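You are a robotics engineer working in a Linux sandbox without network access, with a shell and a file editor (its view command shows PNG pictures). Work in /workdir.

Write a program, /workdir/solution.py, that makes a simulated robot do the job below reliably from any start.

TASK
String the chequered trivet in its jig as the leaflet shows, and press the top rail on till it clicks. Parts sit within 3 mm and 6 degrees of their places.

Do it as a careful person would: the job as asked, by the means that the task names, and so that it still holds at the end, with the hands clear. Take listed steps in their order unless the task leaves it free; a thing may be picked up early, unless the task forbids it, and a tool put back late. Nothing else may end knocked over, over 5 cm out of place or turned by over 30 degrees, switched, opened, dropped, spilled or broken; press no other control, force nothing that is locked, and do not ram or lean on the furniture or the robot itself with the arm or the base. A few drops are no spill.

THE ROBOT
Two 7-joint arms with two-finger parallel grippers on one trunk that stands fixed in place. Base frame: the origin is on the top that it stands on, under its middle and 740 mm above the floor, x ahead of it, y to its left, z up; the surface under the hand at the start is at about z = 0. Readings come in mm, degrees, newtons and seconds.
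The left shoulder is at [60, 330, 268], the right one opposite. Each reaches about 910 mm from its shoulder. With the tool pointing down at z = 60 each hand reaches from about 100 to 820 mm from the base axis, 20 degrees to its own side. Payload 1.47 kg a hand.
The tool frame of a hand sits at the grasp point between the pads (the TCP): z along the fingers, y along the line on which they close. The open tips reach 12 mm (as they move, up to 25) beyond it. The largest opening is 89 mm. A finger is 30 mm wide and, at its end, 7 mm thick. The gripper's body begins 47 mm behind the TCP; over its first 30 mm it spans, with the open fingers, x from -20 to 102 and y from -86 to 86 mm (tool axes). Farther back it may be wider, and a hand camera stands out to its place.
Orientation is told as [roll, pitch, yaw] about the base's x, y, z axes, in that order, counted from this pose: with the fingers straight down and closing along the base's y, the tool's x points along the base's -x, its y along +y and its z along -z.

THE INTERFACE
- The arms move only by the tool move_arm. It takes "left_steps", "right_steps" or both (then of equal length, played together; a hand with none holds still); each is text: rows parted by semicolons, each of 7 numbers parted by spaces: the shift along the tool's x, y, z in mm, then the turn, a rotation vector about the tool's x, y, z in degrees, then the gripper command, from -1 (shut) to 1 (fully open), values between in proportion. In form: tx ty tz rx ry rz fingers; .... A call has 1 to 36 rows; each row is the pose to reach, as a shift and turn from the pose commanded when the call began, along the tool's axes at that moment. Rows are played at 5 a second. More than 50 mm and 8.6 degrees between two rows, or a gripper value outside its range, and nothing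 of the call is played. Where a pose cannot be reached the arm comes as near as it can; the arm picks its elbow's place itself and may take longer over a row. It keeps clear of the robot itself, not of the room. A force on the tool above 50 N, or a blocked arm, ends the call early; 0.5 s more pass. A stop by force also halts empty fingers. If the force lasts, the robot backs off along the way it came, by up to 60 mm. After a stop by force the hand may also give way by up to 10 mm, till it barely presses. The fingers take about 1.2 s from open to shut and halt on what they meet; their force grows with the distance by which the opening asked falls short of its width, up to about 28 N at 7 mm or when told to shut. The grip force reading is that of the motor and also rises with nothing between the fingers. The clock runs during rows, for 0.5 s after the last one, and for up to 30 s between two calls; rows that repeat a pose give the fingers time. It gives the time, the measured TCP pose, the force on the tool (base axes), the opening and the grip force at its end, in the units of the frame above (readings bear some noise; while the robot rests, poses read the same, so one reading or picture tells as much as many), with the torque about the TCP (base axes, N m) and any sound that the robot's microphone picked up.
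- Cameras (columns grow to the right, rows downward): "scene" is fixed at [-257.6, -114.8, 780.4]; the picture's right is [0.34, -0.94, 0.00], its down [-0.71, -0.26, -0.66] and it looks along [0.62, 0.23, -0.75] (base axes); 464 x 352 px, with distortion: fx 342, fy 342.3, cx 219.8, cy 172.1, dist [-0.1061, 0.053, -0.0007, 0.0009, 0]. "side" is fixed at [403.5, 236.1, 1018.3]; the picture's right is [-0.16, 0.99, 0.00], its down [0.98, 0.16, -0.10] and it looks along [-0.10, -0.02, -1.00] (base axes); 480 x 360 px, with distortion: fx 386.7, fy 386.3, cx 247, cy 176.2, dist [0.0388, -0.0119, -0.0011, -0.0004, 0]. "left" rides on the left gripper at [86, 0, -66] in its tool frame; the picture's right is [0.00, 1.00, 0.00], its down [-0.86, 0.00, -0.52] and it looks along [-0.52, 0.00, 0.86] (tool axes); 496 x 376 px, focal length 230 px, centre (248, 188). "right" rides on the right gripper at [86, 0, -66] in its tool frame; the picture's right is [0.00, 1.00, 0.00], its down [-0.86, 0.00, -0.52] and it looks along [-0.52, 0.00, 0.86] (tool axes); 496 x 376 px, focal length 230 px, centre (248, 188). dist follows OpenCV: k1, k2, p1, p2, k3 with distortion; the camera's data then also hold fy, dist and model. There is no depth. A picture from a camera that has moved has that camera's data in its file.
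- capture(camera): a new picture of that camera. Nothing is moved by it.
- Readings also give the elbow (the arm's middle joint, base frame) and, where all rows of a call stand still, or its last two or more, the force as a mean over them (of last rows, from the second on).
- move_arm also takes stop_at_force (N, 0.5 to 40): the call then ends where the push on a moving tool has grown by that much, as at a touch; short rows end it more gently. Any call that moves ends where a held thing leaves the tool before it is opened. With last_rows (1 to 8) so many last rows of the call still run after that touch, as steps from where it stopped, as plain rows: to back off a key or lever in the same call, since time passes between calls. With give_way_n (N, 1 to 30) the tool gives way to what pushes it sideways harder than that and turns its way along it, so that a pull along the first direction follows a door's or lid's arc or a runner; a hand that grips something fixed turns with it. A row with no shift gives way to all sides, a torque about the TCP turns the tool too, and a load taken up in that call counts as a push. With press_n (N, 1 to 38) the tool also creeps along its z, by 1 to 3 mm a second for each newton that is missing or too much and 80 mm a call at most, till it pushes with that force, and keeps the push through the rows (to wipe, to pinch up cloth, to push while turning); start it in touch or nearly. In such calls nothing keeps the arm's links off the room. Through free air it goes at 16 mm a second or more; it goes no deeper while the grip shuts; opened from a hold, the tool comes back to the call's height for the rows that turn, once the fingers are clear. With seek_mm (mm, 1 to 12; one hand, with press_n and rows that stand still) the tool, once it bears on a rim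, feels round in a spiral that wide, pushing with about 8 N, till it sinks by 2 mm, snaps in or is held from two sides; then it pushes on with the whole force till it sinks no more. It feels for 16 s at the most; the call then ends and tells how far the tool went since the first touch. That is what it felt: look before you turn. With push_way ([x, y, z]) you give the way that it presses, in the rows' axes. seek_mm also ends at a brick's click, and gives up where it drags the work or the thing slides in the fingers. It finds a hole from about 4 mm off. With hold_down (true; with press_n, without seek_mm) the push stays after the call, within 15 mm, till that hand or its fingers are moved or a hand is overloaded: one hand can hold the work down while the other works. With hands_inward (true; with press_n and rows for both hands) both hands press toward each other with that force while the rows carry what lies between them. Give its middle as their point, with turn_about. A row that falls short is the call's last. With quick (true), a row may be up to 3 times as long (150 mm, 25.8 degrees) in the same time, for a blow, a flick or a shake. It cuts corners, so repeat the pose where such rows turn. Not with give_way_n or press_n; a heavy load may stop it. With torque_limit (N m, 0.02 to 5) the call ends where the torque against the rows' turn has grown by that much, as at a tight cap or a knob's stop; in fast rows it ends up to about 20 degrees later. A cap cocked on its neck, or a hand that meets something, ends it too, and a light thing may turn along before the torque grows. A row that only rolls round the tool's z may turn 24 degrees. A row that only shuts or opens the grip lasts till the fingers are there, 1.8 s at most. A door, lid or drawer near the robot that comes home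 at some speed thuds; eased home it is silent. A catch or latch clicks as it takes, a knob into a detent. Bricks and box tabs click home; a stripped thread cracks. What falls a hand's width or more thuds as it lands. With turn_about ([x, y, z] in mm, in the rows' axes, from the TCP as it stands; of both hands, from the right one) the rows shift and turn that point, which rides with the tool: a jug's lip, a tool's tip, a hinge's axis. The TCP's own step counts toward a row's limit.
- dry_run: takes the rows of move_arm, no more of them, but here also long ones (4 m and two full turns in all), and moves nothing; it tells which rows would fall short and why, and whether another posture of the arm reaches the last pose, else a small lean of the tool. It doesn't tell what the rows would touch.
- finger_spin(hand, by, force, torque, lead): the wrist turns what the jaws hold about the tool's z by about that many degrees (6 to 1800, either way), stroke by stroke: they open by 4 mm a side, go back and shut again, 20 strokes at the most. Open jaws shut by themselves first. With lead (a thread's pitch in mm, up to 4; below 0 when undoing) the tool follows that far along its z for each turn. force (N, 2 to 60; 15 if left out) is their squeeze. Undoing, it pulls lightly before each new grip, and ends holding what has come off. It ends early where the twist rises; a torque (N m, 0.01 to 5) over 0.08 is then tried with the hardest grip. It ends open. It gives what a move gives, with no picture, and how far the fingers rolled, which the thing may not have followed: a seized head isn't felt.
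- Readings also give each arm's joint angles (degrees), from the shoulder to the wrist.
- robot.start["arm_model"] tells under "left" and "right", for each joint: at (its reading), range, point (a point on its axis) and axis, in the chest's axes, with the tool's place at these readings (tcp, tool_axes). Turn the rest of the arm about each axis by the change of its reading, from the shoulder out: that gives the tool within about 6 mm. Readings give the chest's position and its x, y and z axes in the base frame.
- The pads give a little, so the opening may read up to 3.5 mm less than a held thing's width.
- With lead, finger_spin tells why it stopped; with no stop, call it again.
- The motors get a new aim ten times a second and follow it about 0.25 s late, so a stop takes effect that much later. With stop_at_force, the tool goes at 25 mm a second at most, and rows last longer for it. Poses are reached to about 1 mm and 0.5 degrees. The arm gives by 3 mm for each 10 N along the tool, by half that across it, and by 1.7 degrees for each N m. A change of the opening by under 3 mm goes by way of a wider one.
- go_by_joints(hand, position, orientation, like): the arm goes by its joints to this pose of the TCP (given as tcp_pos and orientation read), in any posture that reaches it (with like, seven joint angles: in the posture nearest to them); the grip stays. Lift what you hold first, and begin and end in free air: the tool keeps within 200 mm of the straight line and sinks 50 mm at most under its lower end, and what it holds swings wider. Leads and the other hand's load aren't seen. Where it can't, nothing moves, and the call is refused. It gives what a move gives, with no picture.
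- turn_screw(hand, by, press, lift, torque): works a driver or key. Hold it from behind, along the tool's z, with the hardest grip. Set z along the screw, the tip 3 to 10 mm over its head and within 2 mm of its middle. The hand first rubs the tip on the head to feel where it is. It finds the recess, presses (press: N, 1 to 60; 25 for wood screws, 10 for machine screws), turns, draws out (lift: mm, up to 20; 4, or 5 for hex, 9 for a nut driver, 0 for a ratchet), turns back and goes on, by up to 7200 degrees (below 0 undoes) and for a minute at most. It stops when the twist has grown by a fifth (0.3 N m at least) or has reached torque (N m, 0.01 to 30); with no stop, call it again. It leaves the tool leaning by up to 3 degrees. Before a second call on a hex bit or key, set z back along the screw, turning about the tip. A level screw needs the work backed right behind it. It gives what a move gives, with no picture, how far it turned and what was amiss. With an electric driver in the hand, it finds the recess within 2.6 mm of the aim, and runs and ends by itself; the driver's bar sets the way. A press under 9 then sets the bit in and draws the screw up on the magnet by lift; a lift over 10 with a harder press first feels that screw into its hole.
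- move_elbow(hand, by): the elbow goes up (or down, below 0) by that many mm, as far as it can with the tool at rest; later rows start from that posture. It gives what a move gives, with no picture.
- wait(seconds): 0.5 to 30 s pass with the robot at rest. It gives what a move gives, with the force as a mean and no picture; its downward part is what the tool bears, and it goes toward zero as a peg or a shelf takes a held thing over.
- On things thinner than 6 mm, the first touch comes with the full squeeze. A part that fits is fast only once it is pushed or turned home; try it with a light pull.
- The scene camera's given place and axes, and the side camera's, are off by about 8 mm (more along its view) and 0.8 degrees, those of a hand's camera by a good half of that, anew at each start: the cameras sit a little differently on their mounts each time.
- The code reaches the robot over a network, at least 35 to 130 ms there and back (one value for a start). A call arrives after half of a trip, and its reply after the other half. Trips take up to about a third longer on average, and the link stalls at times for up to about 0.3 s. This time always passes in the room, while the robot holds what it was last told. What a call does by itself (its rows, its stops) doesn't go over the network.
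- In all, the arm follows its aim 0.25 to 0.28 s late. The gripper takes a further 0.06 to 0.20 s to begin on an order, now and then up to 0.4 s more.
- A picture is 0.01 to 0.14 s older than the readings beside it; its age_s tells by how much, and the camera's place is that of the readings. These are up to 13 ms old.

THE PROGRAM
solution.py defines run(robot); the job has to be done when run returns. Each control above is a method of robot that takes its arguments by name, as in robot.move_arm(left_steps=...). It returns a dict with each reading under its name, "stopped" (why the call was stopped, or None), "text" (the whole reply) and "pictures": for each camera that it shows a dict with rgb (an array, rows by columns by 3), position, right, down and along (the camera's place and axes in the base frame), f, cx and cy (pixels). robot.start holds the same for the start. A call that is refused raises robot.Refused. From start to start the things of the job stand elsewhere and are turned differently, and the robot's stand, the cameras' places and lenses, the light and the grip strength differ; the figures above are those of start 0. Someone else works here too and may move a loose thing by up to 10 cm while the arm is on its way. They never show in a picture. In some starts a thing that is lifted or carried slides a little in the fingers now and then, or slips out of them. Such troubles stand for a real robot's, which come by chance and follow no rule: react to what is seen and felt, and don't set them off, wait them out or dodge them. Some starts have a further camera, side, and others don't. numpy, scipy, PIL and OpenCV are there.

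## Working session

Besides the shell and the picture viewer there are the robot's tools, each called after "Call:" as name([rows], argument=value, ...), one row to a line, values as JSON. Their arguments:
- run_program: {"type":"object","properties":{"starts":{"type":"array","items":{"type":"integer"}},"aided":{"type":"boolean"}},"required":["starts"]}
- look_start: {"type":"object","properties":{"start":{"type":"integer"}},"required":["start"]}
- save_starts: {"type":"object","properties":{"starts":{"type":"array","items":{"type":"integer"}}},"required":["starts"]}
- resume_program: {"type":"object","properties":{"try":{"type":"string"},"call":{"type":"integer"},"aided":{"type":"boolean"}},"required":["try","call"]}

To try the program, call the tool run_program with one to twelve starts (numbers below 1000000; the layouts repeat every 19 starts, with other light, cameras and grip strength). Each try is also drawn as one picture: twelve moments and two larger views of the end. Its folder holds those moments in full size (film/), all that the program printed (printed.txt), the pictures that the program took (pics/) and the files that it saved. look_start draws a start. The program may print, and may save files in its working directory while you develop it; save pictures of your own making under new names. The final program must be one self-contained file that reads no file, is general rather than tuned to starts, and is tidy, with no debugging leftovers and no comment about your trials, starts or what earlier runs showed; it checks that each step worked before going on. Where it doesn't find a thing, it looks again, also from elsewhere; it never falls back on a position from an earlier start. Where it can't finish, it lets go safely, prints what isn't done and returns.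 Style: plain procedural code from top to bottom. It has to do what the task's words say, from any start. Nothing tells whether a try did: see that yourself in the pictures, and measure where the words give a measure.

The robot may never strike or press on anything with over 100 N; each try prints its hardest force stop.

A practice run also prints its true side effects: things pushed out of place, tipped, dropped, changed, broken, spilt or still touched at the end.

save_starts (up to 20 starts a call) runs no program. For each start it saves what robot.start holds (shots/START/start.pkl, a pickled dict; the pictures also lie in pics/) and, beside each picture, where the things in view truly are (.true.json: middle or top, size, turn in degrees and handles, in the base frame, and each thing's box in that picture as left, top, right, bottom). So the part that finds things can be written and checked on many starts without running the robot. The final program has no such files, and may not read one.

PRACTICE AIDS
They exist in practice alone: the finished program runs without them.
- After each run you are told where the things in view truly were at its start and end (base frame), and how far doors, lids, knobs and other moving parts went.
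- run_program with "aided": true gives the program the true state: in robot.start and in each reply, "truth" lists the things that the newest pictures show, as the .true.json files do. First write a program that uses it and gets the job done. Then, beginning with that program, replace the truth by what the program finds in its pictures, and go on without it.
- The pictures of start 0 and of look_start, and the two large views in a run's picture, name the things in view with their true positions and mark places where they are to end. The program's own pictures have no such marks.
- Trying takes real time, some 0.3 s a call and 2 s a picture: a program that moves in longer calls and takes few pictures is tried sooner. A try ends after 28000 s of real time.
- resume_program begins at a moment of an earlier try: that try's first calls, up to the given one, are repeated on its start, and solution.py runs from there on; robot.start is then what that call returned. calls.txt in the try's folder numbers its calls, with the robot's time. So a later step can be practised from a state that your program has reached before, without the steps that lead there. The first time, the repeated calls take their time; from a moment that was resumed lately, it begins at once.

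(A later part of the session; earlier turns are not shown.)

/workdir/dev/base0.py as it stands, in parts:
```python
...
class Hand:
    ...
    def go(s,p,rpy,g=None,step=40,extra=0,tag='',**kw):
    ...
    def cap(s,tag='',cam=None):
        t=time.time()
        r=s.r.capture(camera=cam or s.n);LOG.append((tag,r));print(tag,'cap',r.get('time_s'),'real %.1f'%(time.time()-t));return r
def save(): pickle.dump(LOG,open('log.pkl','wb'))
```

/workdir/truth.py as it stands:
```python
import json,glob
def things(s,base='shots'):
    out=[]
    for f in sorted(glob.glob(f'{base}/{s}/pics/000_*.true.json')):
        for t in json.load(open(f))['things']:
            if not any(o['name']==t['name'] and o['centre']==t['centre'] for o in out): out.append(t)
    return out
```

View /workdir/v/a.png

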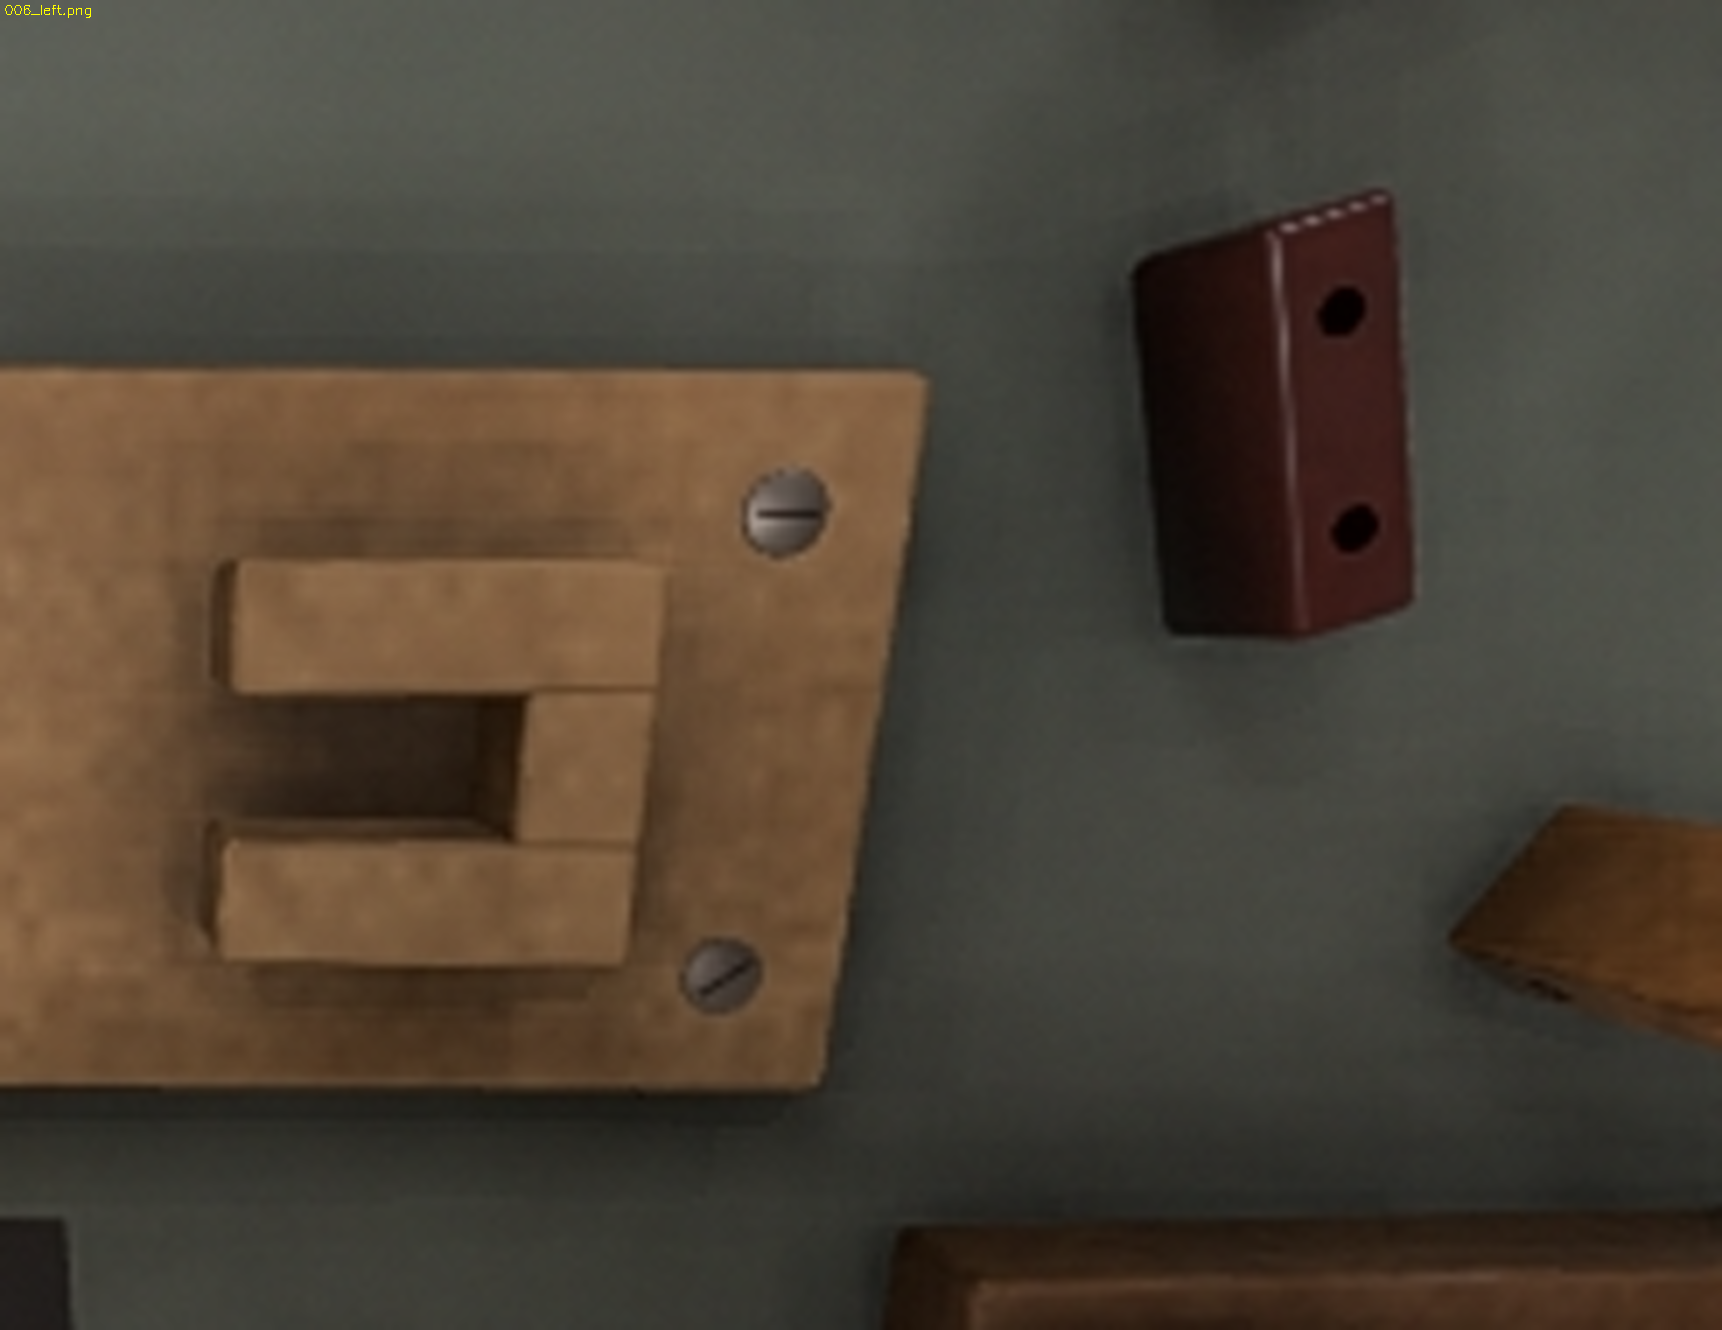

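```bash
cd /workdir; cat > dev/ba0.py <<'E'
import pickle,numpy as np,cv2,sys
from scipy.optimize import least_squares
from scipy.spatial.transform import Rotation as Rot
from scipy import ndimage as ni
sys.path.insert(0,'/workdir')
from truth import things
LOG=pickle.load(open('runs/004_start17/log.pkl','rb'))
V=[(t,c,p) for t,r in LOG for c,p in r['pictures'].items() if t[0] in 'vr']
def cam(p,x):
    A=np.array([p['right'],p['down'],p['along']]).T
    u,_,v=np.linalg.svd(A);A=u@v
    return p['position']+A@x[:3],A@Rot.from_rotvec(x[3:6],degrees=True).as_matrix()
def proj(p,x,P,df=0):
    c,A=cam(p,x);q=(np.atleast_2d(P)-c)@A
    return q[:,:2]/q[:,2:]*(p['f']+df)+[p['cx'],p['cy']]
def back(p,x,uv,z):
    c,A=cam(p,x);d=A@np.array([(uv[0]-p['cx'])/p['f'],(uv[1]-p['cy'])/p['f'],1]);return c+d*(z-c[2])/d[2]
def spot(p,x,P,rad,kind,search):
    # rectify
    s=0.2;n=int((search+rad+2)/s);g=np.arange(-n,n+1)*s
    X,Y=np.meshgrid(g,g);W=np.stack([X+P[0],Y+P[1],X*0+P[2]],-1).reshape(-1,3)
    uv=proj(p,x,W).astype(np.float32).reshape(len(g),len(g),2)
    if uv.min()<0 or uv[...,0].max()>495 or uv[...,1].max()>375: return None
    im=cv2.remap(p['rgb'].astype(np.float32),uv[...,0],uv[...,1],cv2.INTER_CUBIC)
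    f=(im[...,0]-im[...,2]) if kind=='s' else im[...,0]
    m=int((rad+1.5)/s);gg=np.arange(-m,m+1)*s;r=np.hypot(*np.meshgrid(gg,gg))
    T=np.clip((r-rad)/0.8+.5,0,1).astype(np.float32);M=(r<rad+1.5).astype(np.float32)
    c=cv2.matchTemplate(f,T,cv2.TM_CCOEFF_NORMED,mask=M)
    i,j=np.unravel_index(np.nanargmax(c),c.shape)
    if c[i,j]<0.8 or min(i,j)==0 or max(i,j)==c.shape[0]-1: return None
    q=lambda a,b,d:(a-d)/(2*(a-2*b+d))
    o=np.array([j+q(*c[i,j-1:j+2]),i+q(*c[i-1:i+2,j])])+m-n
    return proj(p,x,np.r_[P[:2]+o*s,P[2]])[0]
X={'left':np.zeros(6),'right':np.zeros(6)}
p=V[1][2]
pts=[back(p,X['left'],uv,10) for uv in [(362,113),(353,179),(104,112),(115,178)]]
kinds=['s']*4
for t in things(17):
    c=np.array(t['centre']);a=np.radians(t['yaw']);u=np.array([np.cos(a),np.sin(a),0])
    if 'pale' in t['name']: pts.append(np.r_[c[:2],39]);kinds.append('p')
    if 'dark' in t['name']:
        for s in(-1,1): pts.append(np.r_[c[:2],19.5]+s*9.75*u);kinds.append('d')
pts=np.array(pts);P0=pts.copy()
for it,search in enumerate([9,5,2,1.5]):
    obs=[]
    for vi,(t,c,p) in enumerate(V):
        for k,P in enumerate(pts):
            if it==0 and kinds[k]!='s': continue
            if np.linalg.norm(p['position']-P)>330: continue
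            uv=spot(p,X[c],P,3.8 if kinds[k]=='s' else 2.2,kinds[k],search)
            if uv is not None: obs.append((vi,k,uv))
    def res(z):
        x={'left':z[:6],'right':z[6:12]};Q=z[13:].reshape(-1,3)
        return np.concatenate([proj(V[vi][2],x[V[vi][1]],Q[k],z[12])[0]-uv for vi,k,uv in obs]+[(Q-P0).ravel()*0.01,z[12:13]*(5 if it<3 else .01)])
    s=least_squares(res,np.r_[X['left'],X['right'],0,pts.ravel()],loss='soft_l1',f_scale=.3)
    z=s.x;X={'left':z[:6],'right':z[6:12]};pts=z[13:].reshape(-1,3)
    r=res(z)[:2*len(obs)].reshape(-1,2)
    print(it,len(obs),'rms',np.sqrt((r**2).mean()),'med',np.median(np.abs(r)),np.round(z[:13],2))
for vi,(t,c,p) in enumerate(V):
    m=[i for i,o in enumerate(obs) if o[0]==vi]
    if m: print(t,len(m),np.round(r[m].mean(0),2),np.round(r[m].std(0),2))
for k in range(len(pts)): print(kinds[k],np.round(pts[k],2),np.round(pts[k]-P0[k],1),sum(o[1]==k for o in obs))
pickle.dump((X,pts),open('dev/ba17.pkl','wb'))
E
python3 dev/ba0.py
```

```text
0 52 rms 0.19400354661327118 med 0.10180137039422021 [ 0.88  2.44  2.97 -0.25  0.11 -0.26  2.01 -0.84 -6.77 -0.35 -0.   -0.19
 -0.  ]
1 170 rms 0.20180926279361994 med 0.10081102086627425 [ 0.78  2.96  3.18 -0.11  0.17 -0.48  1.99  0.77 -6.46  0.01  0.03 -0.37
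  0.  ]
2 174 rms 0.20370288924391583 med 0.0959280590823397 [ 0.78  2.97  3.16 -0.11  0.16 -0.48  1.88  0.87 -6.51  0.04  0.06 -0.37
 -0.  ]
3 175 rms 0.2033273873230115 med 0.09510862524105335 [ 0.79  2.99  3.16 -0.11  0.16 -0.47  1.87  0.89 -6.51  0.04  0.06 -0.36
 -0.03]
v0 13 [0.   0.15] [0.07 0.09]
v1 10 [-0.09 -0.15] [0.07 0.07]
v2 11 [ 0.15 -0.17] [0.12 0.09]
v3 9 [ 0.15 -0.15] [0.06 0.1 ]
v4 11 [ 0.04 -0.08] [0.08 0.07]
v5 12 [0.07 0.38] [0.1  0.07]
v6 10 [-0.12  0.32] [0.1  0.07]
v7 9 [0.08 0.01] [0.16 0.02]
v8 11 [-0.06 -0.01] [0.09 0.08]
v9 16 [ 0.03 -0.06] [0.06 0.06]
v10 14 [-0.1  -0.08] [0.03 0.05]
r0 13 [-0.35 -0.13] [0.14 0.11]
r1 13 [-0.01 -0.03] [0.08 0.08]
r2 9 [0.13 0.58] [0.2  0.16]
r3 14 [ 0.3  -0.02] [0.15 0.05]
s [306.97  77.37  14.5 ] [ 3.5 -2.6  4.5] 14
s [352.9   77.3   14.56] [ 1.6 -2.3  4.6] 14
s [307.08 -96.82  14.64] [4.6 4.7 4.6] 14
s [352.95 -96.73  14.75] [2.8 4.9 4.8] 14
p [394. 321.  39.] [0. 0. 0.] 0
d [308.17 128.51  19.77] [-0.2 -0.3  0.3] 11
d [289.48 122.76  19.69] [-0.2 -0.4  0.2] 12
p [415.95 -31.46  39.23] [-0.   0.5  0.2] 15
d [ 192.69 -179.45   22.38] [1.2 2.4 2.9] 2
d [ 197.68 -199.65   19.72] [-0.8  0.5  0.2] 1
p [248.06 121.59  39.14] [0.1 0.6 0.1] 9
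d [231.01 -58.38  19.44] [ 0.4  0.  -0.1] 11
d [221.73 -75.59  19.48] [ 0.3  0.  -0. ] 10
p [237.91 199.76  39.51] [-0.1 -0.2  0.5] 4
d [425.78  45.01  19.51] [-0.   0.5  0. ] 14
d [430.22  63.99  19.59] [0.  0.5 0.1] 13
p [464.61 111.92  39.38] [-0.4 -0.1  0.4] 8
d [ 505.27 -283.17   19.5 ] [0. 0. 0.] 0
d [ 488.73 -272.83   19.5 ] [0. 0. 0.] 0
p [346.72 173.45  39.32] [-0.3  0.5  0.3] 9
d [ 328.25 -290.52   19.5 ] [0. 0. 0.] 0
d [ 313.75 -277.48   19.5 ] [0. 0. 0.] 0
```

```bash
cd /workdir; cat > dev/meas.py <<'E'
import pickle,numpy as np,cv2,sys
from scipy.spatial.transform import Rotation as Rot
LOG=pickle.load(open('runs/004_start17/log.pkl','rb'))
X,pts=pickle.load(open('dev/ba17.pkl','rb'))
V={t:(c,p) for t,r in LOG for c,p in r['pictures'].items()}
def cam(p,x):
    A=np.array([p['right'],p['down'],p['along']]).T
    u,_,v=np.linalg.svd(A);A=u@v
    return p['position']+A@x[:3],A@Rot.from_rotvec(x[3:6],degrees=True).as_matrix()
def proj(p,x,P):
    c,A=cam(p,x);q=(P-c)@A
    return q[...,:2]/q[...,2:]*(p['f'])+[p['cx'],p['cy']]
def rect(t,O,U,W,ur,wr,s):
    c,p=V[t];a,b=np.meshgrid(np.arange(ur[0],ur[1],s),np.arange(wr[0],wr[1],s))
    P=np.array(O)+a[...,None]*np.array(U)+b[...,None]*np.array(W)
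    uv=proj(p,X[c],P).astype(np.float32)
    return cv2.remap(p['rgb'],uv[...,0],uv[...,1],cv2.INTER_CUBIC)
def grid(im,ur,wr,s,st=10):
    im=im[...,::-1].copy()
    for u in range(int(np.ceil(ur[0]/st))*st,int(ur[1]),st):
        x=int(round((u-ur[0])/s));im[::4,x]=(255,255,0);cv2.putText(im,str(u),(x,10),0,.33,(0,255,255),1)
    for w in range(int(np.ceil(wr[0]/st))*st,int(wr[1]),st):
        y=int(round((w-wr[0])/s));im[y,::4]=(255,255,0);cv2.putText(im,str(w),(0,y),0,.33,(0,255,255),1)
    return im
if __name__=='__main__':
    C=pts[:4].mean(0);print(C)
    from scipy import ndimage as ni
    # edge positions seen from several views, solved for (position, height)
    def edge(along,cross,span,guess,z,sign,views):
        rows=[];
        for t in views:
            c,p=V[t];cp,_=cam(p,X[c])
            im=rect(t,[C[0],C[1],z],cross,along,(guess-3,guess+3),span,.05).astype(float)
            prof=im.mean(0);g=np.linalg.norm(np.gradient(ni.gaussian_filter1d(prof,4,axis=0),axis=0),axis=1)
            k=g.argmax();e=guess-3+k*.05
            slope=((np.array([C[0],C[1],z])+e*np.array(cross)-cp)@np.array(cross))/(cp[2]-z)
            rows.append((t,round(e,2),round(slope,2),round(g[k]*20,0)))
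        print(rows)
    vs=['v0','v1','v2','v3','v4','v5','v6','v9','v10','r0','r1','r2']
    print('plate long');edge([0,1,0],[1,0,0],(-60,60),33,14,1,vs);edge([0,1,0],[1,0,0],(-60,60),-33,14,1,vs)
    print('plate end');edge([1,0,0],[0,1,0],(-20,20),97,14,1,vs);edge([1,0,0],[0,1,0],(-20,20),-97,14,1,vs)
    print('slot');edge([0,1,0],[1,0,0],(38,54),6.5,26,1,vs);edge([0,1,0],[1,0,0],(38,54),-6.5,26,1,vs)
    print('slot end');edge([1,0,0],[0,1,0],(-4,4),59,26,1,vs);edge([1,0,0],[0,1,0],(-4,4),-59,26,1,vs)
    ims=[grid(rect(t,[C[0],C[1],26],[0,1,0],[1,0,0],(-105,105),(-40,40),.15),(-105,105),(-40,40),.15) for t in ['v1','v10']]
    cv2.imwrite('v/a.png',np.vstack(ims))
    ims=[]
    for t in ['grip-0.73','grip-0.3','gripside']:
        r=[r for tt,r in LOG[:[l[0] for l in LOG].index(t)] if 'right_tcp_pos' in r][-1]
        im=rect(t,r['right_tcp_pos'],[1,0,0],[0,0,-1],(-115,115),(-260,35),.4)
        ims.append(grid((255*(im/255)**.6).astype(np.uint8),(-115,115),(-260,35),.4,20))
    cv2.imwrite('v/b.png',np.hstack(ims))
E
python3 dev/meas.py | sed 's/np.float64//g'
```

```text
[329.97577328  -9.71990978  14.61126306]
plate long
[('v0', (35.05), (0.55), (43.0)), ('v1', (35.55), (0.32), (76.0)), ('v2', (35.35), (0.94), (43.0)), ('v3', (35.6), (0.23), (58.0)), ('v4', (35.35), (0.62), (49.0)), ('v5', (35.4), (0.19), (56.0)), ('v6', (35.3), (0.22), (68.0)), ('v9', (35.45), (0.1), (60.0)), ('v10', (35.3), (0.16), (67.0)), ('r0', (35.2), (0.56), (53.0)), ('r1', (35.25), (0.49), (64.0)), ('r2', (35.3), (0.17), (66.0))]
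[('v0', (-35.0), (0.23), (17.0)), ('v1', (-35.55), (-0.11), (87.0)), ('v2', (-35.75), (0.5), (21.0)), ('v3', (-35.5), (-0.11), (70.0)), ('v4', (-35.65), (0.28), (40.0)), ('v5', (-35.55), (-0.14), (61.0)), ('v6', (-35.6), (-0.16), (68.0)), ('v9', (-35.55), (-0.2), (66.0)), ('v10', (-35.55), (-0.12), (50.0)), ('r0', (-35.75), (0.24), (46.0)), ('r1', (-35.65), (0.18), (79.0)), ('r2', (-35.65), (-0.15), (61.0))]
plate end
[('v0', (99.35), (0.41), (49.0)), ('v1', (99.45), (0.54), (74.0)), ('v2', (99.25), (0.56), (66.0)), ('v3', (99.15), (0.75), (43.0)), ('v4', (99.35), (0.62), (47.0)), ('v5', (97.3), (0.77), (37.0)), ('v6', (94.3), (0.45), (4.0)), ('v9', (99.35), (0.42), (64.0)), ('v10', (99.25), (0.35), (58.0)), ('r0', (99.55), (0.39), (66.0)), ('r1', (99.3), (0.43), (97.0)), ('r2', (98.85), (0.02), (34.0))]
[('v0', (-99.4), (-0.52), (55.0)), ('v1', (-99.3), (-0.67), (80.0)), ('v2', (-99.6), (-0.67), (62.0)), ('v3', (-99.6), (-0.21), (76.0)), ('v4', (-99.4), (-0.35), (76.0)), ('v5', (-97.0), (-0.14), (280.0)), ('v6', (-100.0), (-0.59), (0.0)), ('v9', (-99.45), (-0.42), (72.0)), ('v10', (-99.5), (-0.42), (64.0)), ('r0', (-99.15), (-0.51), (55.0)), ('r1', (-99.55), (-0.46), (70.0)), ('r2', (-98.6), (-0.88), (28.0))]
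slot
[('v0', (8.1), (0.45), (52.0)), ('v1', (7.3), (0.16), (70.0)), ('v2', (9.2), (0.85), (20.0)), ('v3', (7.35), (0.1), (75.0)), ('v4', (8.9), (0.52), (80.0)), ('v5', (6.7), (0.06), (88.0)), ('v6', (6.95), (0.07), (101.0)), ('v9', (6.55), (-0.03), (99.0)), ('v10', (7.05), (0.05), (114.0)), ('r0', (8.75), (0.46), (61.0)), ('r1', (8.5), (0.4), (143.0)), ('r2', (6.8), (0.05), (133.0))]
[('v0', (-5.35), (0.39), (81.0)), ('v1', (-6.6), (0.07), (101.0)), ('v2', (-3.9), (0.76), (121.0)), ('v3', (-6.65), (0.03), (81.0)), ('v4', (-5.2), (0.45), (76.0)), ('v5', (-6.65), (-0.0), (81.0)), ('v6', (-6.85), (-0.01), (74.0)), ('v9', (-7.25), (-0.09), (109.0)), ('v10', (-7.2), (-0.01), (72.0)), ('r0', (-5.15), (0.4), (129.0)), ('r1', (-5.75), (0.33), (124.0)), ('r2', (-7.4), (-0.02), (91.0))]
slot end
[('v0', (59.9), (0.24), (70.0)), ('v1', (60.2), (0.33), (99.0)), ('v2', (60.15), (0.34), (98.0)), ('v3', (61.2), (0.6), (69.0)), ('v4', (60.7), (0.46), (92.0)), ('v5', (61.05), (0.64), (55.0)), ('v6', (59.7), (0.29), (74.0)), ('v9', (60.2), (0.27), (104.0)), ('v10', (60.05), (0.21), (107.0)), ('r0', (60.25), (0.22), (76.0)), ('r1', (60.15), (0.27), (179.0)), ('r2', (58.95), (-0.17), (146.0))]
[('v0', (-60.45), (-0.36), (83.0)), ('v1', (-60.75), (-0.47), (108.0)), ('v2', (-61.25), (-0.47), (98.0)), ('v3', (-59.1), (-0.02), (99.0)), ('v4', (-59.6), (-0.16), (121.0)), ('v5', (-59.25), (0.04), (83.0)), ('v6', (-60.9), (-0.41), (139.0)), ('v9', (-60.15), (-0.27), (95.0)), ('v10', (-60.35), (-0.28), (130.0)), ('r0', (-60.35), (-0.35), (95.0)), ('r1', (-60.35), (-0.3), (113.0)), ('r2', (-60.95), (-0.75), (98.0))]
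```

View /workdir/v/a.png

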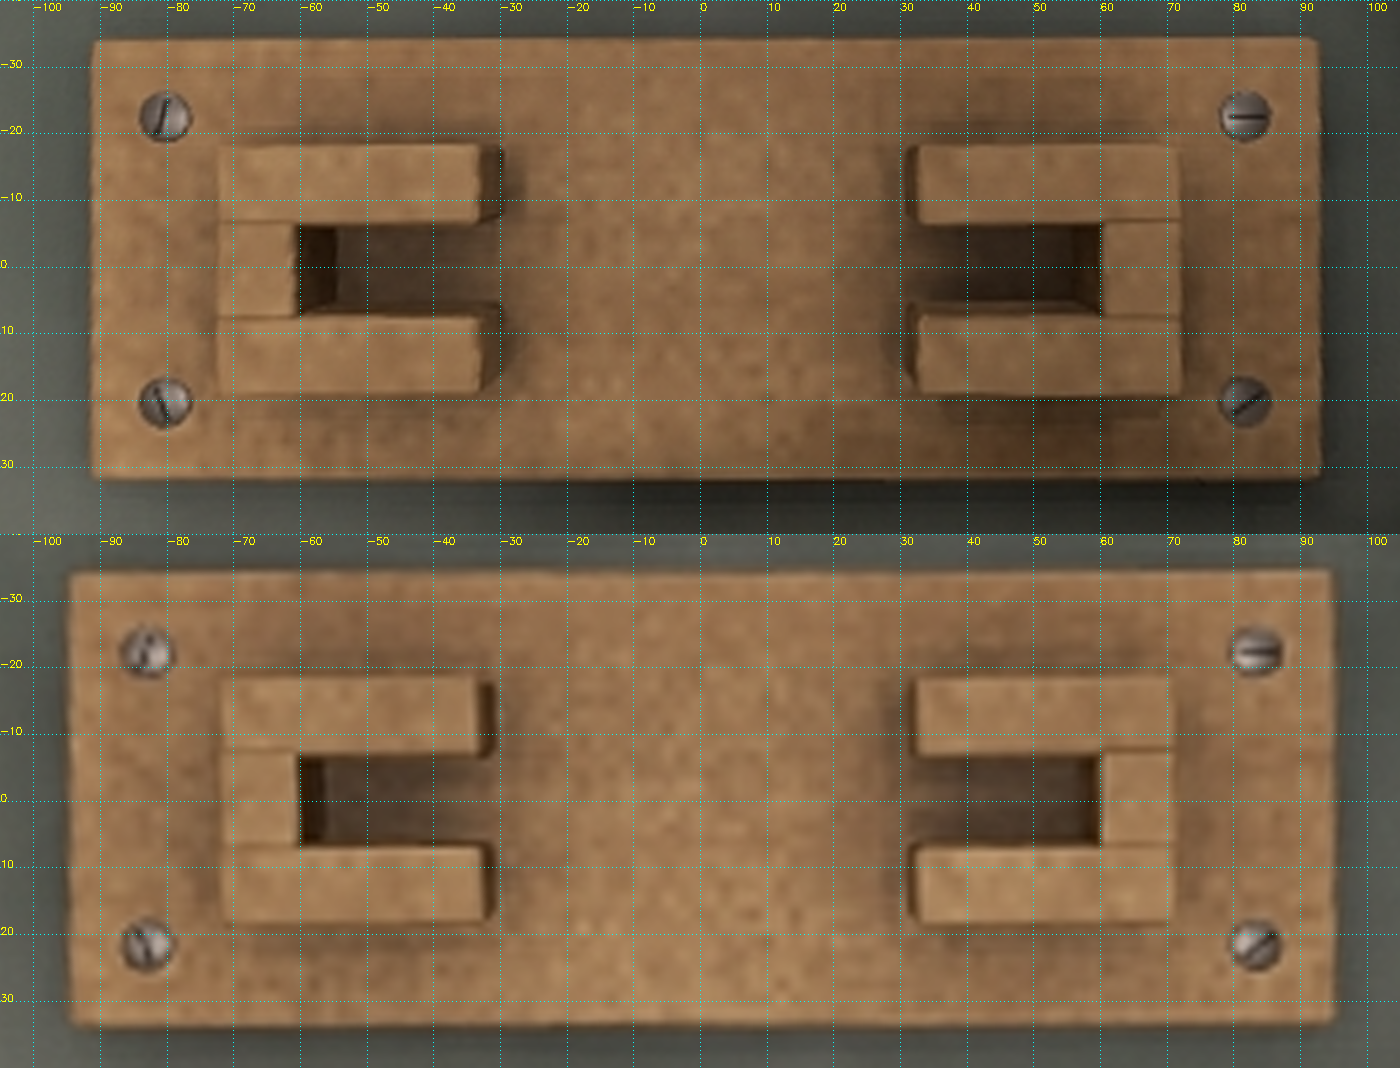

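View /workdir/v/b.png

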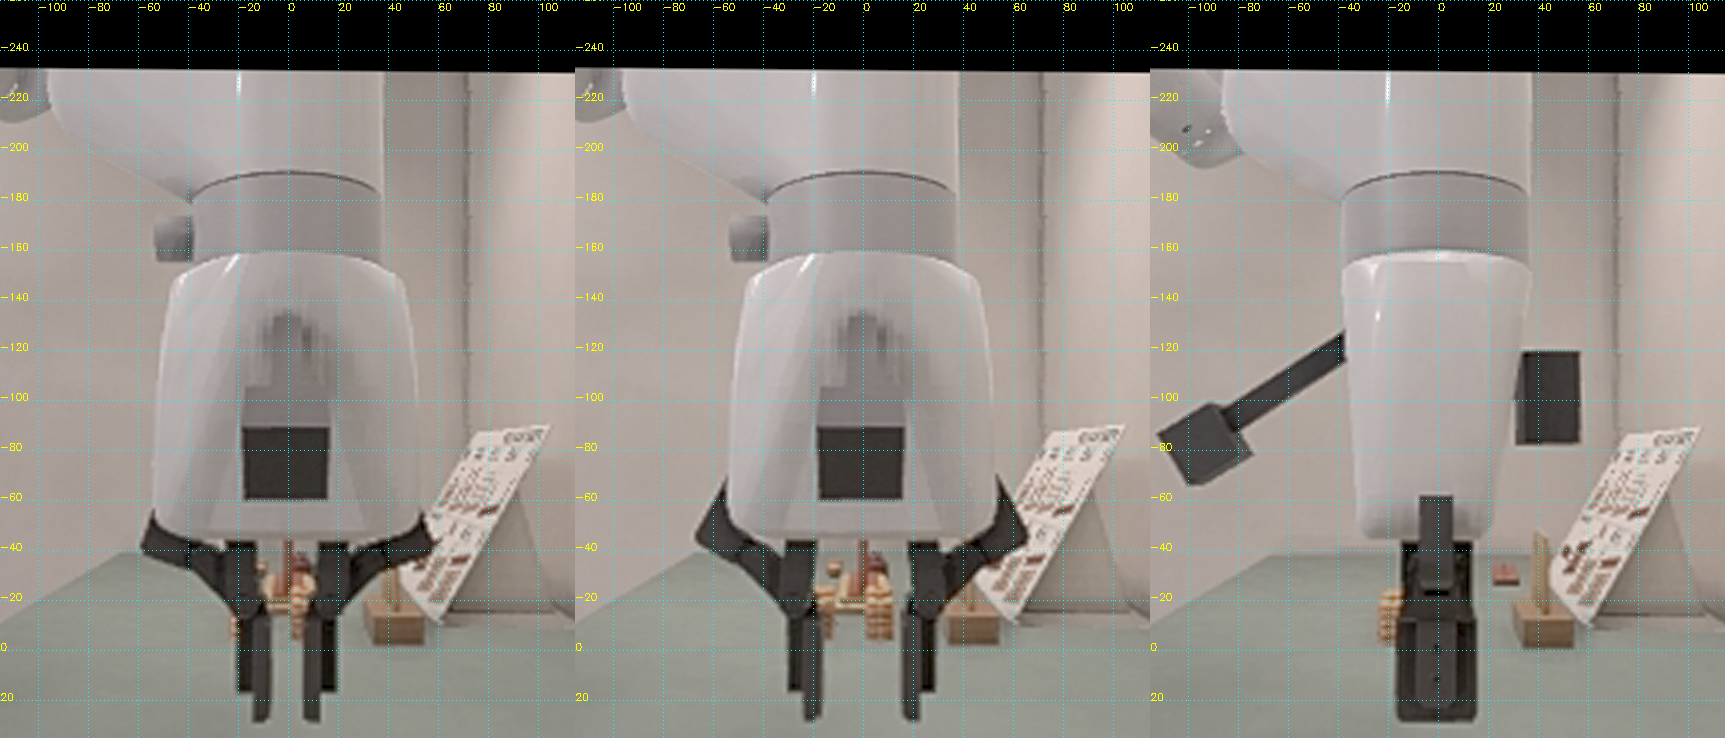

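```bash
cd /workdir; cat dev/base0.py > solution.py; cat >> solution.py <<'E'
def G(gap): return gap/44.4-1
def run(robot):
    L=Hand(robot,'left');R=Hand(robot,'right')
    R.go([330,-400,300],[0,0,0],tag='park')
    L.go([330,0,200],[0,0,90],g=G(20),tag='x')
    p=np.array([330,0,200.])
    rng=np.random.default_rng(0)
    for k,s in enumerate([0,0,.3,.3,.3,.3,.6,.6,.6,.6,1,1,1,1,2,2,2,2]):
        d=rng.normal(size=3);d[2]=0;p=p+s*d/np.linalg.norm(d)
        r=L.go(p,[0,0,90],tag=f'n{s}');print('   ERR',s,np.round(np.array(r['left_tcp_pos'])-p,1),r['left_orientation'])
    for k,(s,st) in enumerate([(1,1),(1,1),(1,1),(1,1),(3,1),(3,1),(3,1),(3,3),(3,3),(3,3),(10,10),(10,10),(10,1),(10,1)]):
        p=p-[0,0,s]
        r=L.go(p,[0,0,90],step=st,tag=f'z{s}');print('   ERR z',s,st,np.round(np.array(r['left_tcp_pos'])-p,1),r['left_orientation'])
    L.go([400,182,220],[0,0,0],g=1,tag='x')
    L.go([400,182,175],[0,0,0],tag='x');L.cap('railA')
    L.go([340,182,110],[0,-15,0],tag='x');L.cap('railB')
    L.go([300,182,90],[0,-35,0],tag='x');L.cap('railC')
    L.go([340,182,180],[0,-15,0],tag='x',g=G(20))
    L.go([410,182,180],[0,0,92],tag='x');L.cap('railD')
    L.go([410,182,86],[0,0,92],tag='x',step=15);L.cap('railE')
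    L.go([410,182,86],[0,0,92],g=-1,extra=3,tag='grip');L.cap('railF')
    L.go([410,182,130],[0,0,92],tag='lift',step=10);L.cap('railG')
    L.go([330,-9.7,130],[0,0,90],tag='over',step=20);L.cap('railH')
    L.go([330,-9.7,101],[0,0,90],tag='over',step=10);L.cap('railI')
    save()
E
```

```text
(no output)
```

Call:
run_program(starts=[17])

```text
start 17: the program ran to its end; ended at 55 s after 54 calls; force stops 0; side effects: tv comb is still touched; picture: runs/005_start17/film.png
truly, at the start (base frame, mm): rod rail middle [410.0, 182.0, 72.0], turned -88.0 degrees; large pale block middle [394.0, 321.0, 19.0], turned -70.0 degrees; large dark block middle [299.0, 126.0, 10.0], turned -163.0 degrees; large pale block middle [416.0, -32.0, 19.0], turned 150.0 degrees; large dark block middle [195.0, -191.0, 10.0], turned -69.0 degrees; large pale block middle [248.0, 121.0, 19.0], turned -114.0 degrees; large dark block middle [226.0, -67.0, 10.0], turned -118.0 degrees; large pale block middle [238.0, 200.0, 19.0], turned 136.0 degrees; large dark block middle [428.0, 54.0, 10.0], turned 77.0 degrees; large pale block middle [465.0, 112.0, 19.0], turned 174.0 degrees; large dark block middle [497.0, -278.0, 10.0], turned 148.0 degrees; large pale block middle [347.0, 173.0, 19.0], turned -31.0 degrees; large dark block middle [321.0, -284.0, 10.0], turned 138.0 degrees; top rail middle [414.0, -218.0, 10.0], turned 96.0 degrees; rail holder middle [410.0, 182.0, 13.0], turned -88.0 degrees; trivet leaflet middle [620.0, 61.0, 133.0], turned -91.0 degrees
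truly, at the end (base frame, mm): rod rail middle [331.0, -7.0, 77.0], turned -90.0 degrees; large pale block middle [394.0, 321.0, 19.0], turned -70.0 degrees; large dark block middle [299.0, 126.0, 10.0], turned -163.0 degrees; large pale block middle [416.0, -32.0, 19.0], turned 150.0 degrees; large dark block middle [195.0, -191.0, 10.0], turned -69.0 degrees; large pale block middle [248.0, 121.0, 19.0], turned -114.0 degrees; large dark block middle [226.0, -67.0, 10.0], turned -118.0 degrees; large pale block middle [238.0, 200.0, 19.0], turned 136.0 degrees; large dark block middle [428.0, 54.0, 10.0], turned 77.0 degrees; large pale block middle [465.0, 112.0, 19.0], turned 174.0 degrees; large dark block middle [497.0, -278.0, 10.0], turned 148.0 degrees; large pale block middle [347.0, 173.0, 19.0], turned -31.0 degrees; large dark block middle [321.0, -284.0, 10.0], turned 138.0 degrees; top rail middle [414.0, -218.0, 10.0], turned 96.0 degrees; rail holder middle [410.0, 182.0, 13.0], turned -88.0 degrees; trivet leaflet middle [620.0, 61.0, 133.0], turned -91.0 degrees
.1, 89.9]
z10 left cmd [330.9   3.4 168. ] [0, 0, 90] -> [330.8, 3.5, 168.6] [-0.1, 0.1, 89.9] F [0.4, -0.3, -0.7] gap 20.1 0.0 t 28.9 None [] real 1.1
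   ERR z 10 10 [-0.1  0.1  0.6] [-0.1, 0.1, 89.9]
z10 left cmd [330.9   3.4 158. ] [0, 0, 90] -> [330.6, 3.5, 157.7] [-0.1, 0.1, 89.9] F [0.4, -0.3, 0.4] gap 20.1 0.1 t 29.6 None [] real 1.1
   ERR z 10 10 [-0.3  0.1 -0.3] [-0.1, 0.1, 89.9]
z10 left cmd [330.9   3.4 148. ] [0, 0, 90] -> [330.9, 3.0, 147.8] [-0.1, 0.1, 89.9] F [-0.2, -0.2, 0.9] gap 20.1 0.0 t 32.2 None [] real 3.0
   ERR z 10 1 [-0.  -0.4 -0.2] [-0.1, 0.1, 89.9]
z10 left cmd [330.9   3.4 138. ] [0, 0, 90] -> [330.5, 3.4, 137.6] [-0.1, 0.1, 89.9] F [-0.8, 0.4, -0.6] gap 20.1 0.0 t 34.8 None [] real 3.6
   ERR z 10 1 [-0.4  0.  -0.4] [-0.1, 0.1, 89.9]
x left cmd [400 182 220] [0, 0, 0] -> [399.7, 182.1, 220.1] [-0.3, 0.0, -0.1] F [0.3, -0.5, 1.0] gap 88.4 0.1 t 37.7 None [] real 4.0
x left cmd [400 182 175] [0, 0, 0] -> [399.0, 182.4, 174.5] [-0.2, 0.1, 0.2] F [-1.4, -0.1, 0.9] gap 88.4 0.0 t 38.7 None [] real 2.4
railA cap None real 1.2
x left cmd [340 182 110] [0, -15, 0] -> [339.3, 181.7, 109.0] [0.2, -15.1, 0.1] F [-0.2, 1.0, 0.4] gap 88.4 0.1 t 40.0 None [] real 2.0
railB cap None real 1.0
x left cmd [300 182  90] [0, -35, 0] -> [299.3, 182.2, 89.6] [-0.1, -35.2, 0.1] F [-0.4, 1.3, 0.0] gap 88.4 0.0 t 41.2 None [] real 1.8
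railC cap None real 1.0
x left cmd [340 182 180] [0, -15, 0] -> [340.2, 181.5, 177.8] [-0.2, -15.0, 0.2] F [0.6, -0.5, 0.5] gap 20.1 0.1 t 42.6 None [] real 2.0
x left cmd [410 182 180] [0, 0, 92] -> [410.7, 182.5, 179.9] [0.1, 0.1, 92.1] F [-0.2, 0.4, -0.6] gap 20.1 0.0 t 45.6 None [] real 4.2
railD cap None real 1.9
x left cmd [410 182  86] [0, 0, 92] -> [410.5, 181.5, 86.0] [0.1, 0.1, 92.0] F [-0.4, -0.4, 0.6] gap 20.1 0.1 t 47.6 None [] real 3.0
railE cap None real 1.1
grip left cmd [410 182  86] [0, 0, 92] -> [410.5, 181.6, 85.9] [0.0, 0.1, 92.0] F [-0.5, -0.9, 0.0] gap 2.8 24.3 t 49.6 None [] real 4.4
railF cap None real 1.1
lift left cmd [410 182 130] [0, 0, 92] -> [410.5, 182.3, 129.5] [0.0, 0.1, 91.9] F [0.1, 0.4, 0.0] gap 2.8 25.1 t 51.2 None [] real 4.7
railG cap None real 1.6
over left cmd [330.   -9.7 130. ] [0, 0, 90] -> [329.4, -10.0, 130.3] [-0.1, -0.1, 90.1] F [1.7, 0.3, -0.2] gap 2.8 24.7 t 54.2 None [] real 8.3
railH cap None real 1.2
over left cmd [330.   -9.7 101. ] [0, 0, 90] -> [330.9, -9.3, 109.3] [0.1, -0.1, 90.3] F [-2.0, 10.7, 15.4] gap 2.8 25.2 t 55.4 None [] real 3.3
railI cap None real 1.1
```

```bash
cd /workdir; D=$(ls -d runs/*_start17 | tail -1); grep 'ERR' $D/printed.txt; tail -22 $D/printed.txt | grep -v 'cap None' | cut -c1-200; python3 dev/mont.py $(ls $D/pics/*.png | tail -9) -s 1.3 -c 3 -g 0.8 -o v/a.png
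```

```text
   ERR 0 [1.3 0.2 0.1] [-0.1, 0.1, 89.9]
   ERR 0 [1.3 0.2 0.2] [-0.1, 0.1, 89.9]
   ERR 0.3 [1.1 0.  0.1] [-0.1, 0.1, 89.9]
   ERR 0.3 [ 0.5 -0.6  0.2] [-0.1, 0.1, 89.9]
   ERR 0.3 [ 0.9 -0.5  0.2] [-0.1, 0.1, 89.9]
   ERR 0.3 [-0.4 -0.   0.2] [-0.1, 0.1, 89.8]
   ERR 0.6 [ 0.4  0.2 -1.1] [-0.1, 0.1, 89.9]
   ERR 0.6 [ 0.6 -0.5  0. ] [-0.1, 0.1, 89.9]
   ERR 0.6 [-0.9  0.4 -0.5] [-0.1, 0.1, 89.9]
   ERR 0.6 [ 0.1 -0.1 -0.1] [-0.1, 0.1, 89.9]
   ERR 1 [-0.3  0.2 -0.4] [-0.1, 0.1, 89.8]
   ERR 1 [ 0.2 -0.2 -0.2] [-0.1, 0.1, 89.9]
   ERR 1 [-0.1 -0.2 -0.3] [-0.1, 0.1, 89.8]
   ERR 1 [ 0.7  0.3 -0.3] [-0.1, 0.1, 89.9]
   ERR 2 [-0.   0.2  0.7] [-0.1, 0.1, 89.8]
   ERR 2 [ 0.1 -0.   0.2] [-0.1, 0.1, 89.9]
   ERR 2 [-0.  -0.2  0.3] [-0.1, 0.1, 89.9]
   ERR 2 [0.5 0.1 0.2] [-0.1, 0.1, 89.9]
   ERR z 1 1 [0.7 0.1 1.3] [-0.1, 0.1, 89.9]
   ERR z 1 1 [ 0.8 -0.3 -0.1] [-0.1, 0.1, 89.9]
   ERR z 1 1 [ 0.5 -0.4 -0.1] [-0.1, 0.1, 89.9]
   ERR z 1 1 [ 0.5  0.  -0.4] [-0.1, 0.1, 89.9]
   ERR z 3 1 [ 0.5 -0.6 -0.1] [-0.1, 0.1, 89.9]
   ERR z 3 1 [ 0.5 -0.2 -0.1] [-0.1, 0.1, 89.9]
   ERR z 3 1 [ 0.4 -0.1  0.2] [-0.1, 0.1, 89.9]
   ERR z 3 3 [ 0.1  0.2 -0.3] [-0.1, 0.1, 89.9]
   ERR z 3 3 [ 0.1 -0.3  0. ] [-0.1, 0.1, 89.9]
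   ERR z 3 3 [ 0.1 -0.3 -0.1] [-0.1, 0.1, 89.9]
   ERR z 10 10 [-0.1  0.1  0.6] [-0.1, 0.1, 89.9]
   ERR z 10 10 [-0.3  0.1 -0.3] [-0.1, 0.1, 89.9]
   ERR z 10 1 [-0.  -0.4 -0.2] [-0.1, 0.1, 89.9]
   ERR z 10 1 [-0.4  0.  -0.4] [-0.1, 0.1, 89.9]
z10 left cmd [330.9   3.4 138. ] [0, 0, 90] -> [330.5, 3.4, 137.6] [-0.1, 0.1, 89.9] F [-0.8, 0.4, -0.6] gap 20.1 0.0 t 34.8 None [] real 3.6
   ERR z 10 1 [-0.4  0.  -0.4] [-0.1, 0.1, 89.9]
x left cmd [400 182 220] [0, 0, 0] -> [399.7, 182.1, 220.1] [-0.3, 0.0, -0.1] F [0.3, -0.5, 1.0] gap 88.4 0.1 t 37.7 None [] real 4.0
x left cmd [400 182 175] [0, 0, 0] -> [399.0, 182.4, 174.5] [-0.2, 0.1, 0.2] F [-1.4, -0.1, 0.9] gap 88.4 0.0 t 38.7 None [] real 2.4
x left cmd [340 182 110] [0, -15, 0] -> [339.3, 181.7, 109.0] [0.2, -15.1, 0.1] F [-0.2, 1.0, 0.4] gap 88.4 0.1 t 40.0 None [] real 2.0
x left cmd [300 182  90] [0, -35, 0] -> [299.3, 182.2, 89.6] [-0.1, -35.2, 0.1] F [-0.4, 1.3, 0.0] gap 88.4 0.0 t 41.2 None [] real 1.8
x left cmd [340 182 180] [0, -15, 0] -> [340.2, 181.5, 177.8] [-0.2, -15.0, 0.2] F [0.6, -0.5, 0.5] gap 20.1 0.1 t 42.6 None [] real 2.0
x left cmd [410 182 180] [0, 0, 92] -> [410.7, 182.5, 179.9] [0.1, 0.1, 92.1] F [-0.2, 0.4, -0.6] gap 20.1 0.0 t 45.6 None [] real 4.2
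x left cmd [410 182  86] [0, 0, 92] -> [410.5, 181.5, 86.0] [0.1, 0.1, 92.0] F [-0.4, -0.4, 0.6] gap 20.1 0.1 t 47.6 None [] real 3.0
grip left cmd [410 182  86] [0, 0, 92] -> [410.5, 181.6, 85.9] [0.0, 0.1, 92.0] F [-0.5, -0.9, 0.0] gap 2.8 24.3 t 49.6 None [] real 4.4
lift left cmd [410 182 130] [0, 0, 92] -> [410.5, 182.3, 129.5] [0.0, 0.1, 91.9] F [0.1, 0.4, 0.0] gap 2.8 25.1 t 51.2 None [] real 4.7
over left cmd [330.   -9.7 130. ] [0, 0, 90] -> [329.4, -10.0, 130.3] [-0.1, -0.1, 90.1] F [1.7, 0.3, -0.2] gap 2.8 24.7 t 54.2 None [] real 8.3
over left cmd [330.   -9.7 101. ] [0, 0, 90] -> [330.9, -9.3, 109.3] [0.1, -0.1, 90.3] F [-2.0, 10.7, 15.4] gap 2.8 25.2 t 55.4 None [] real 3.3
```

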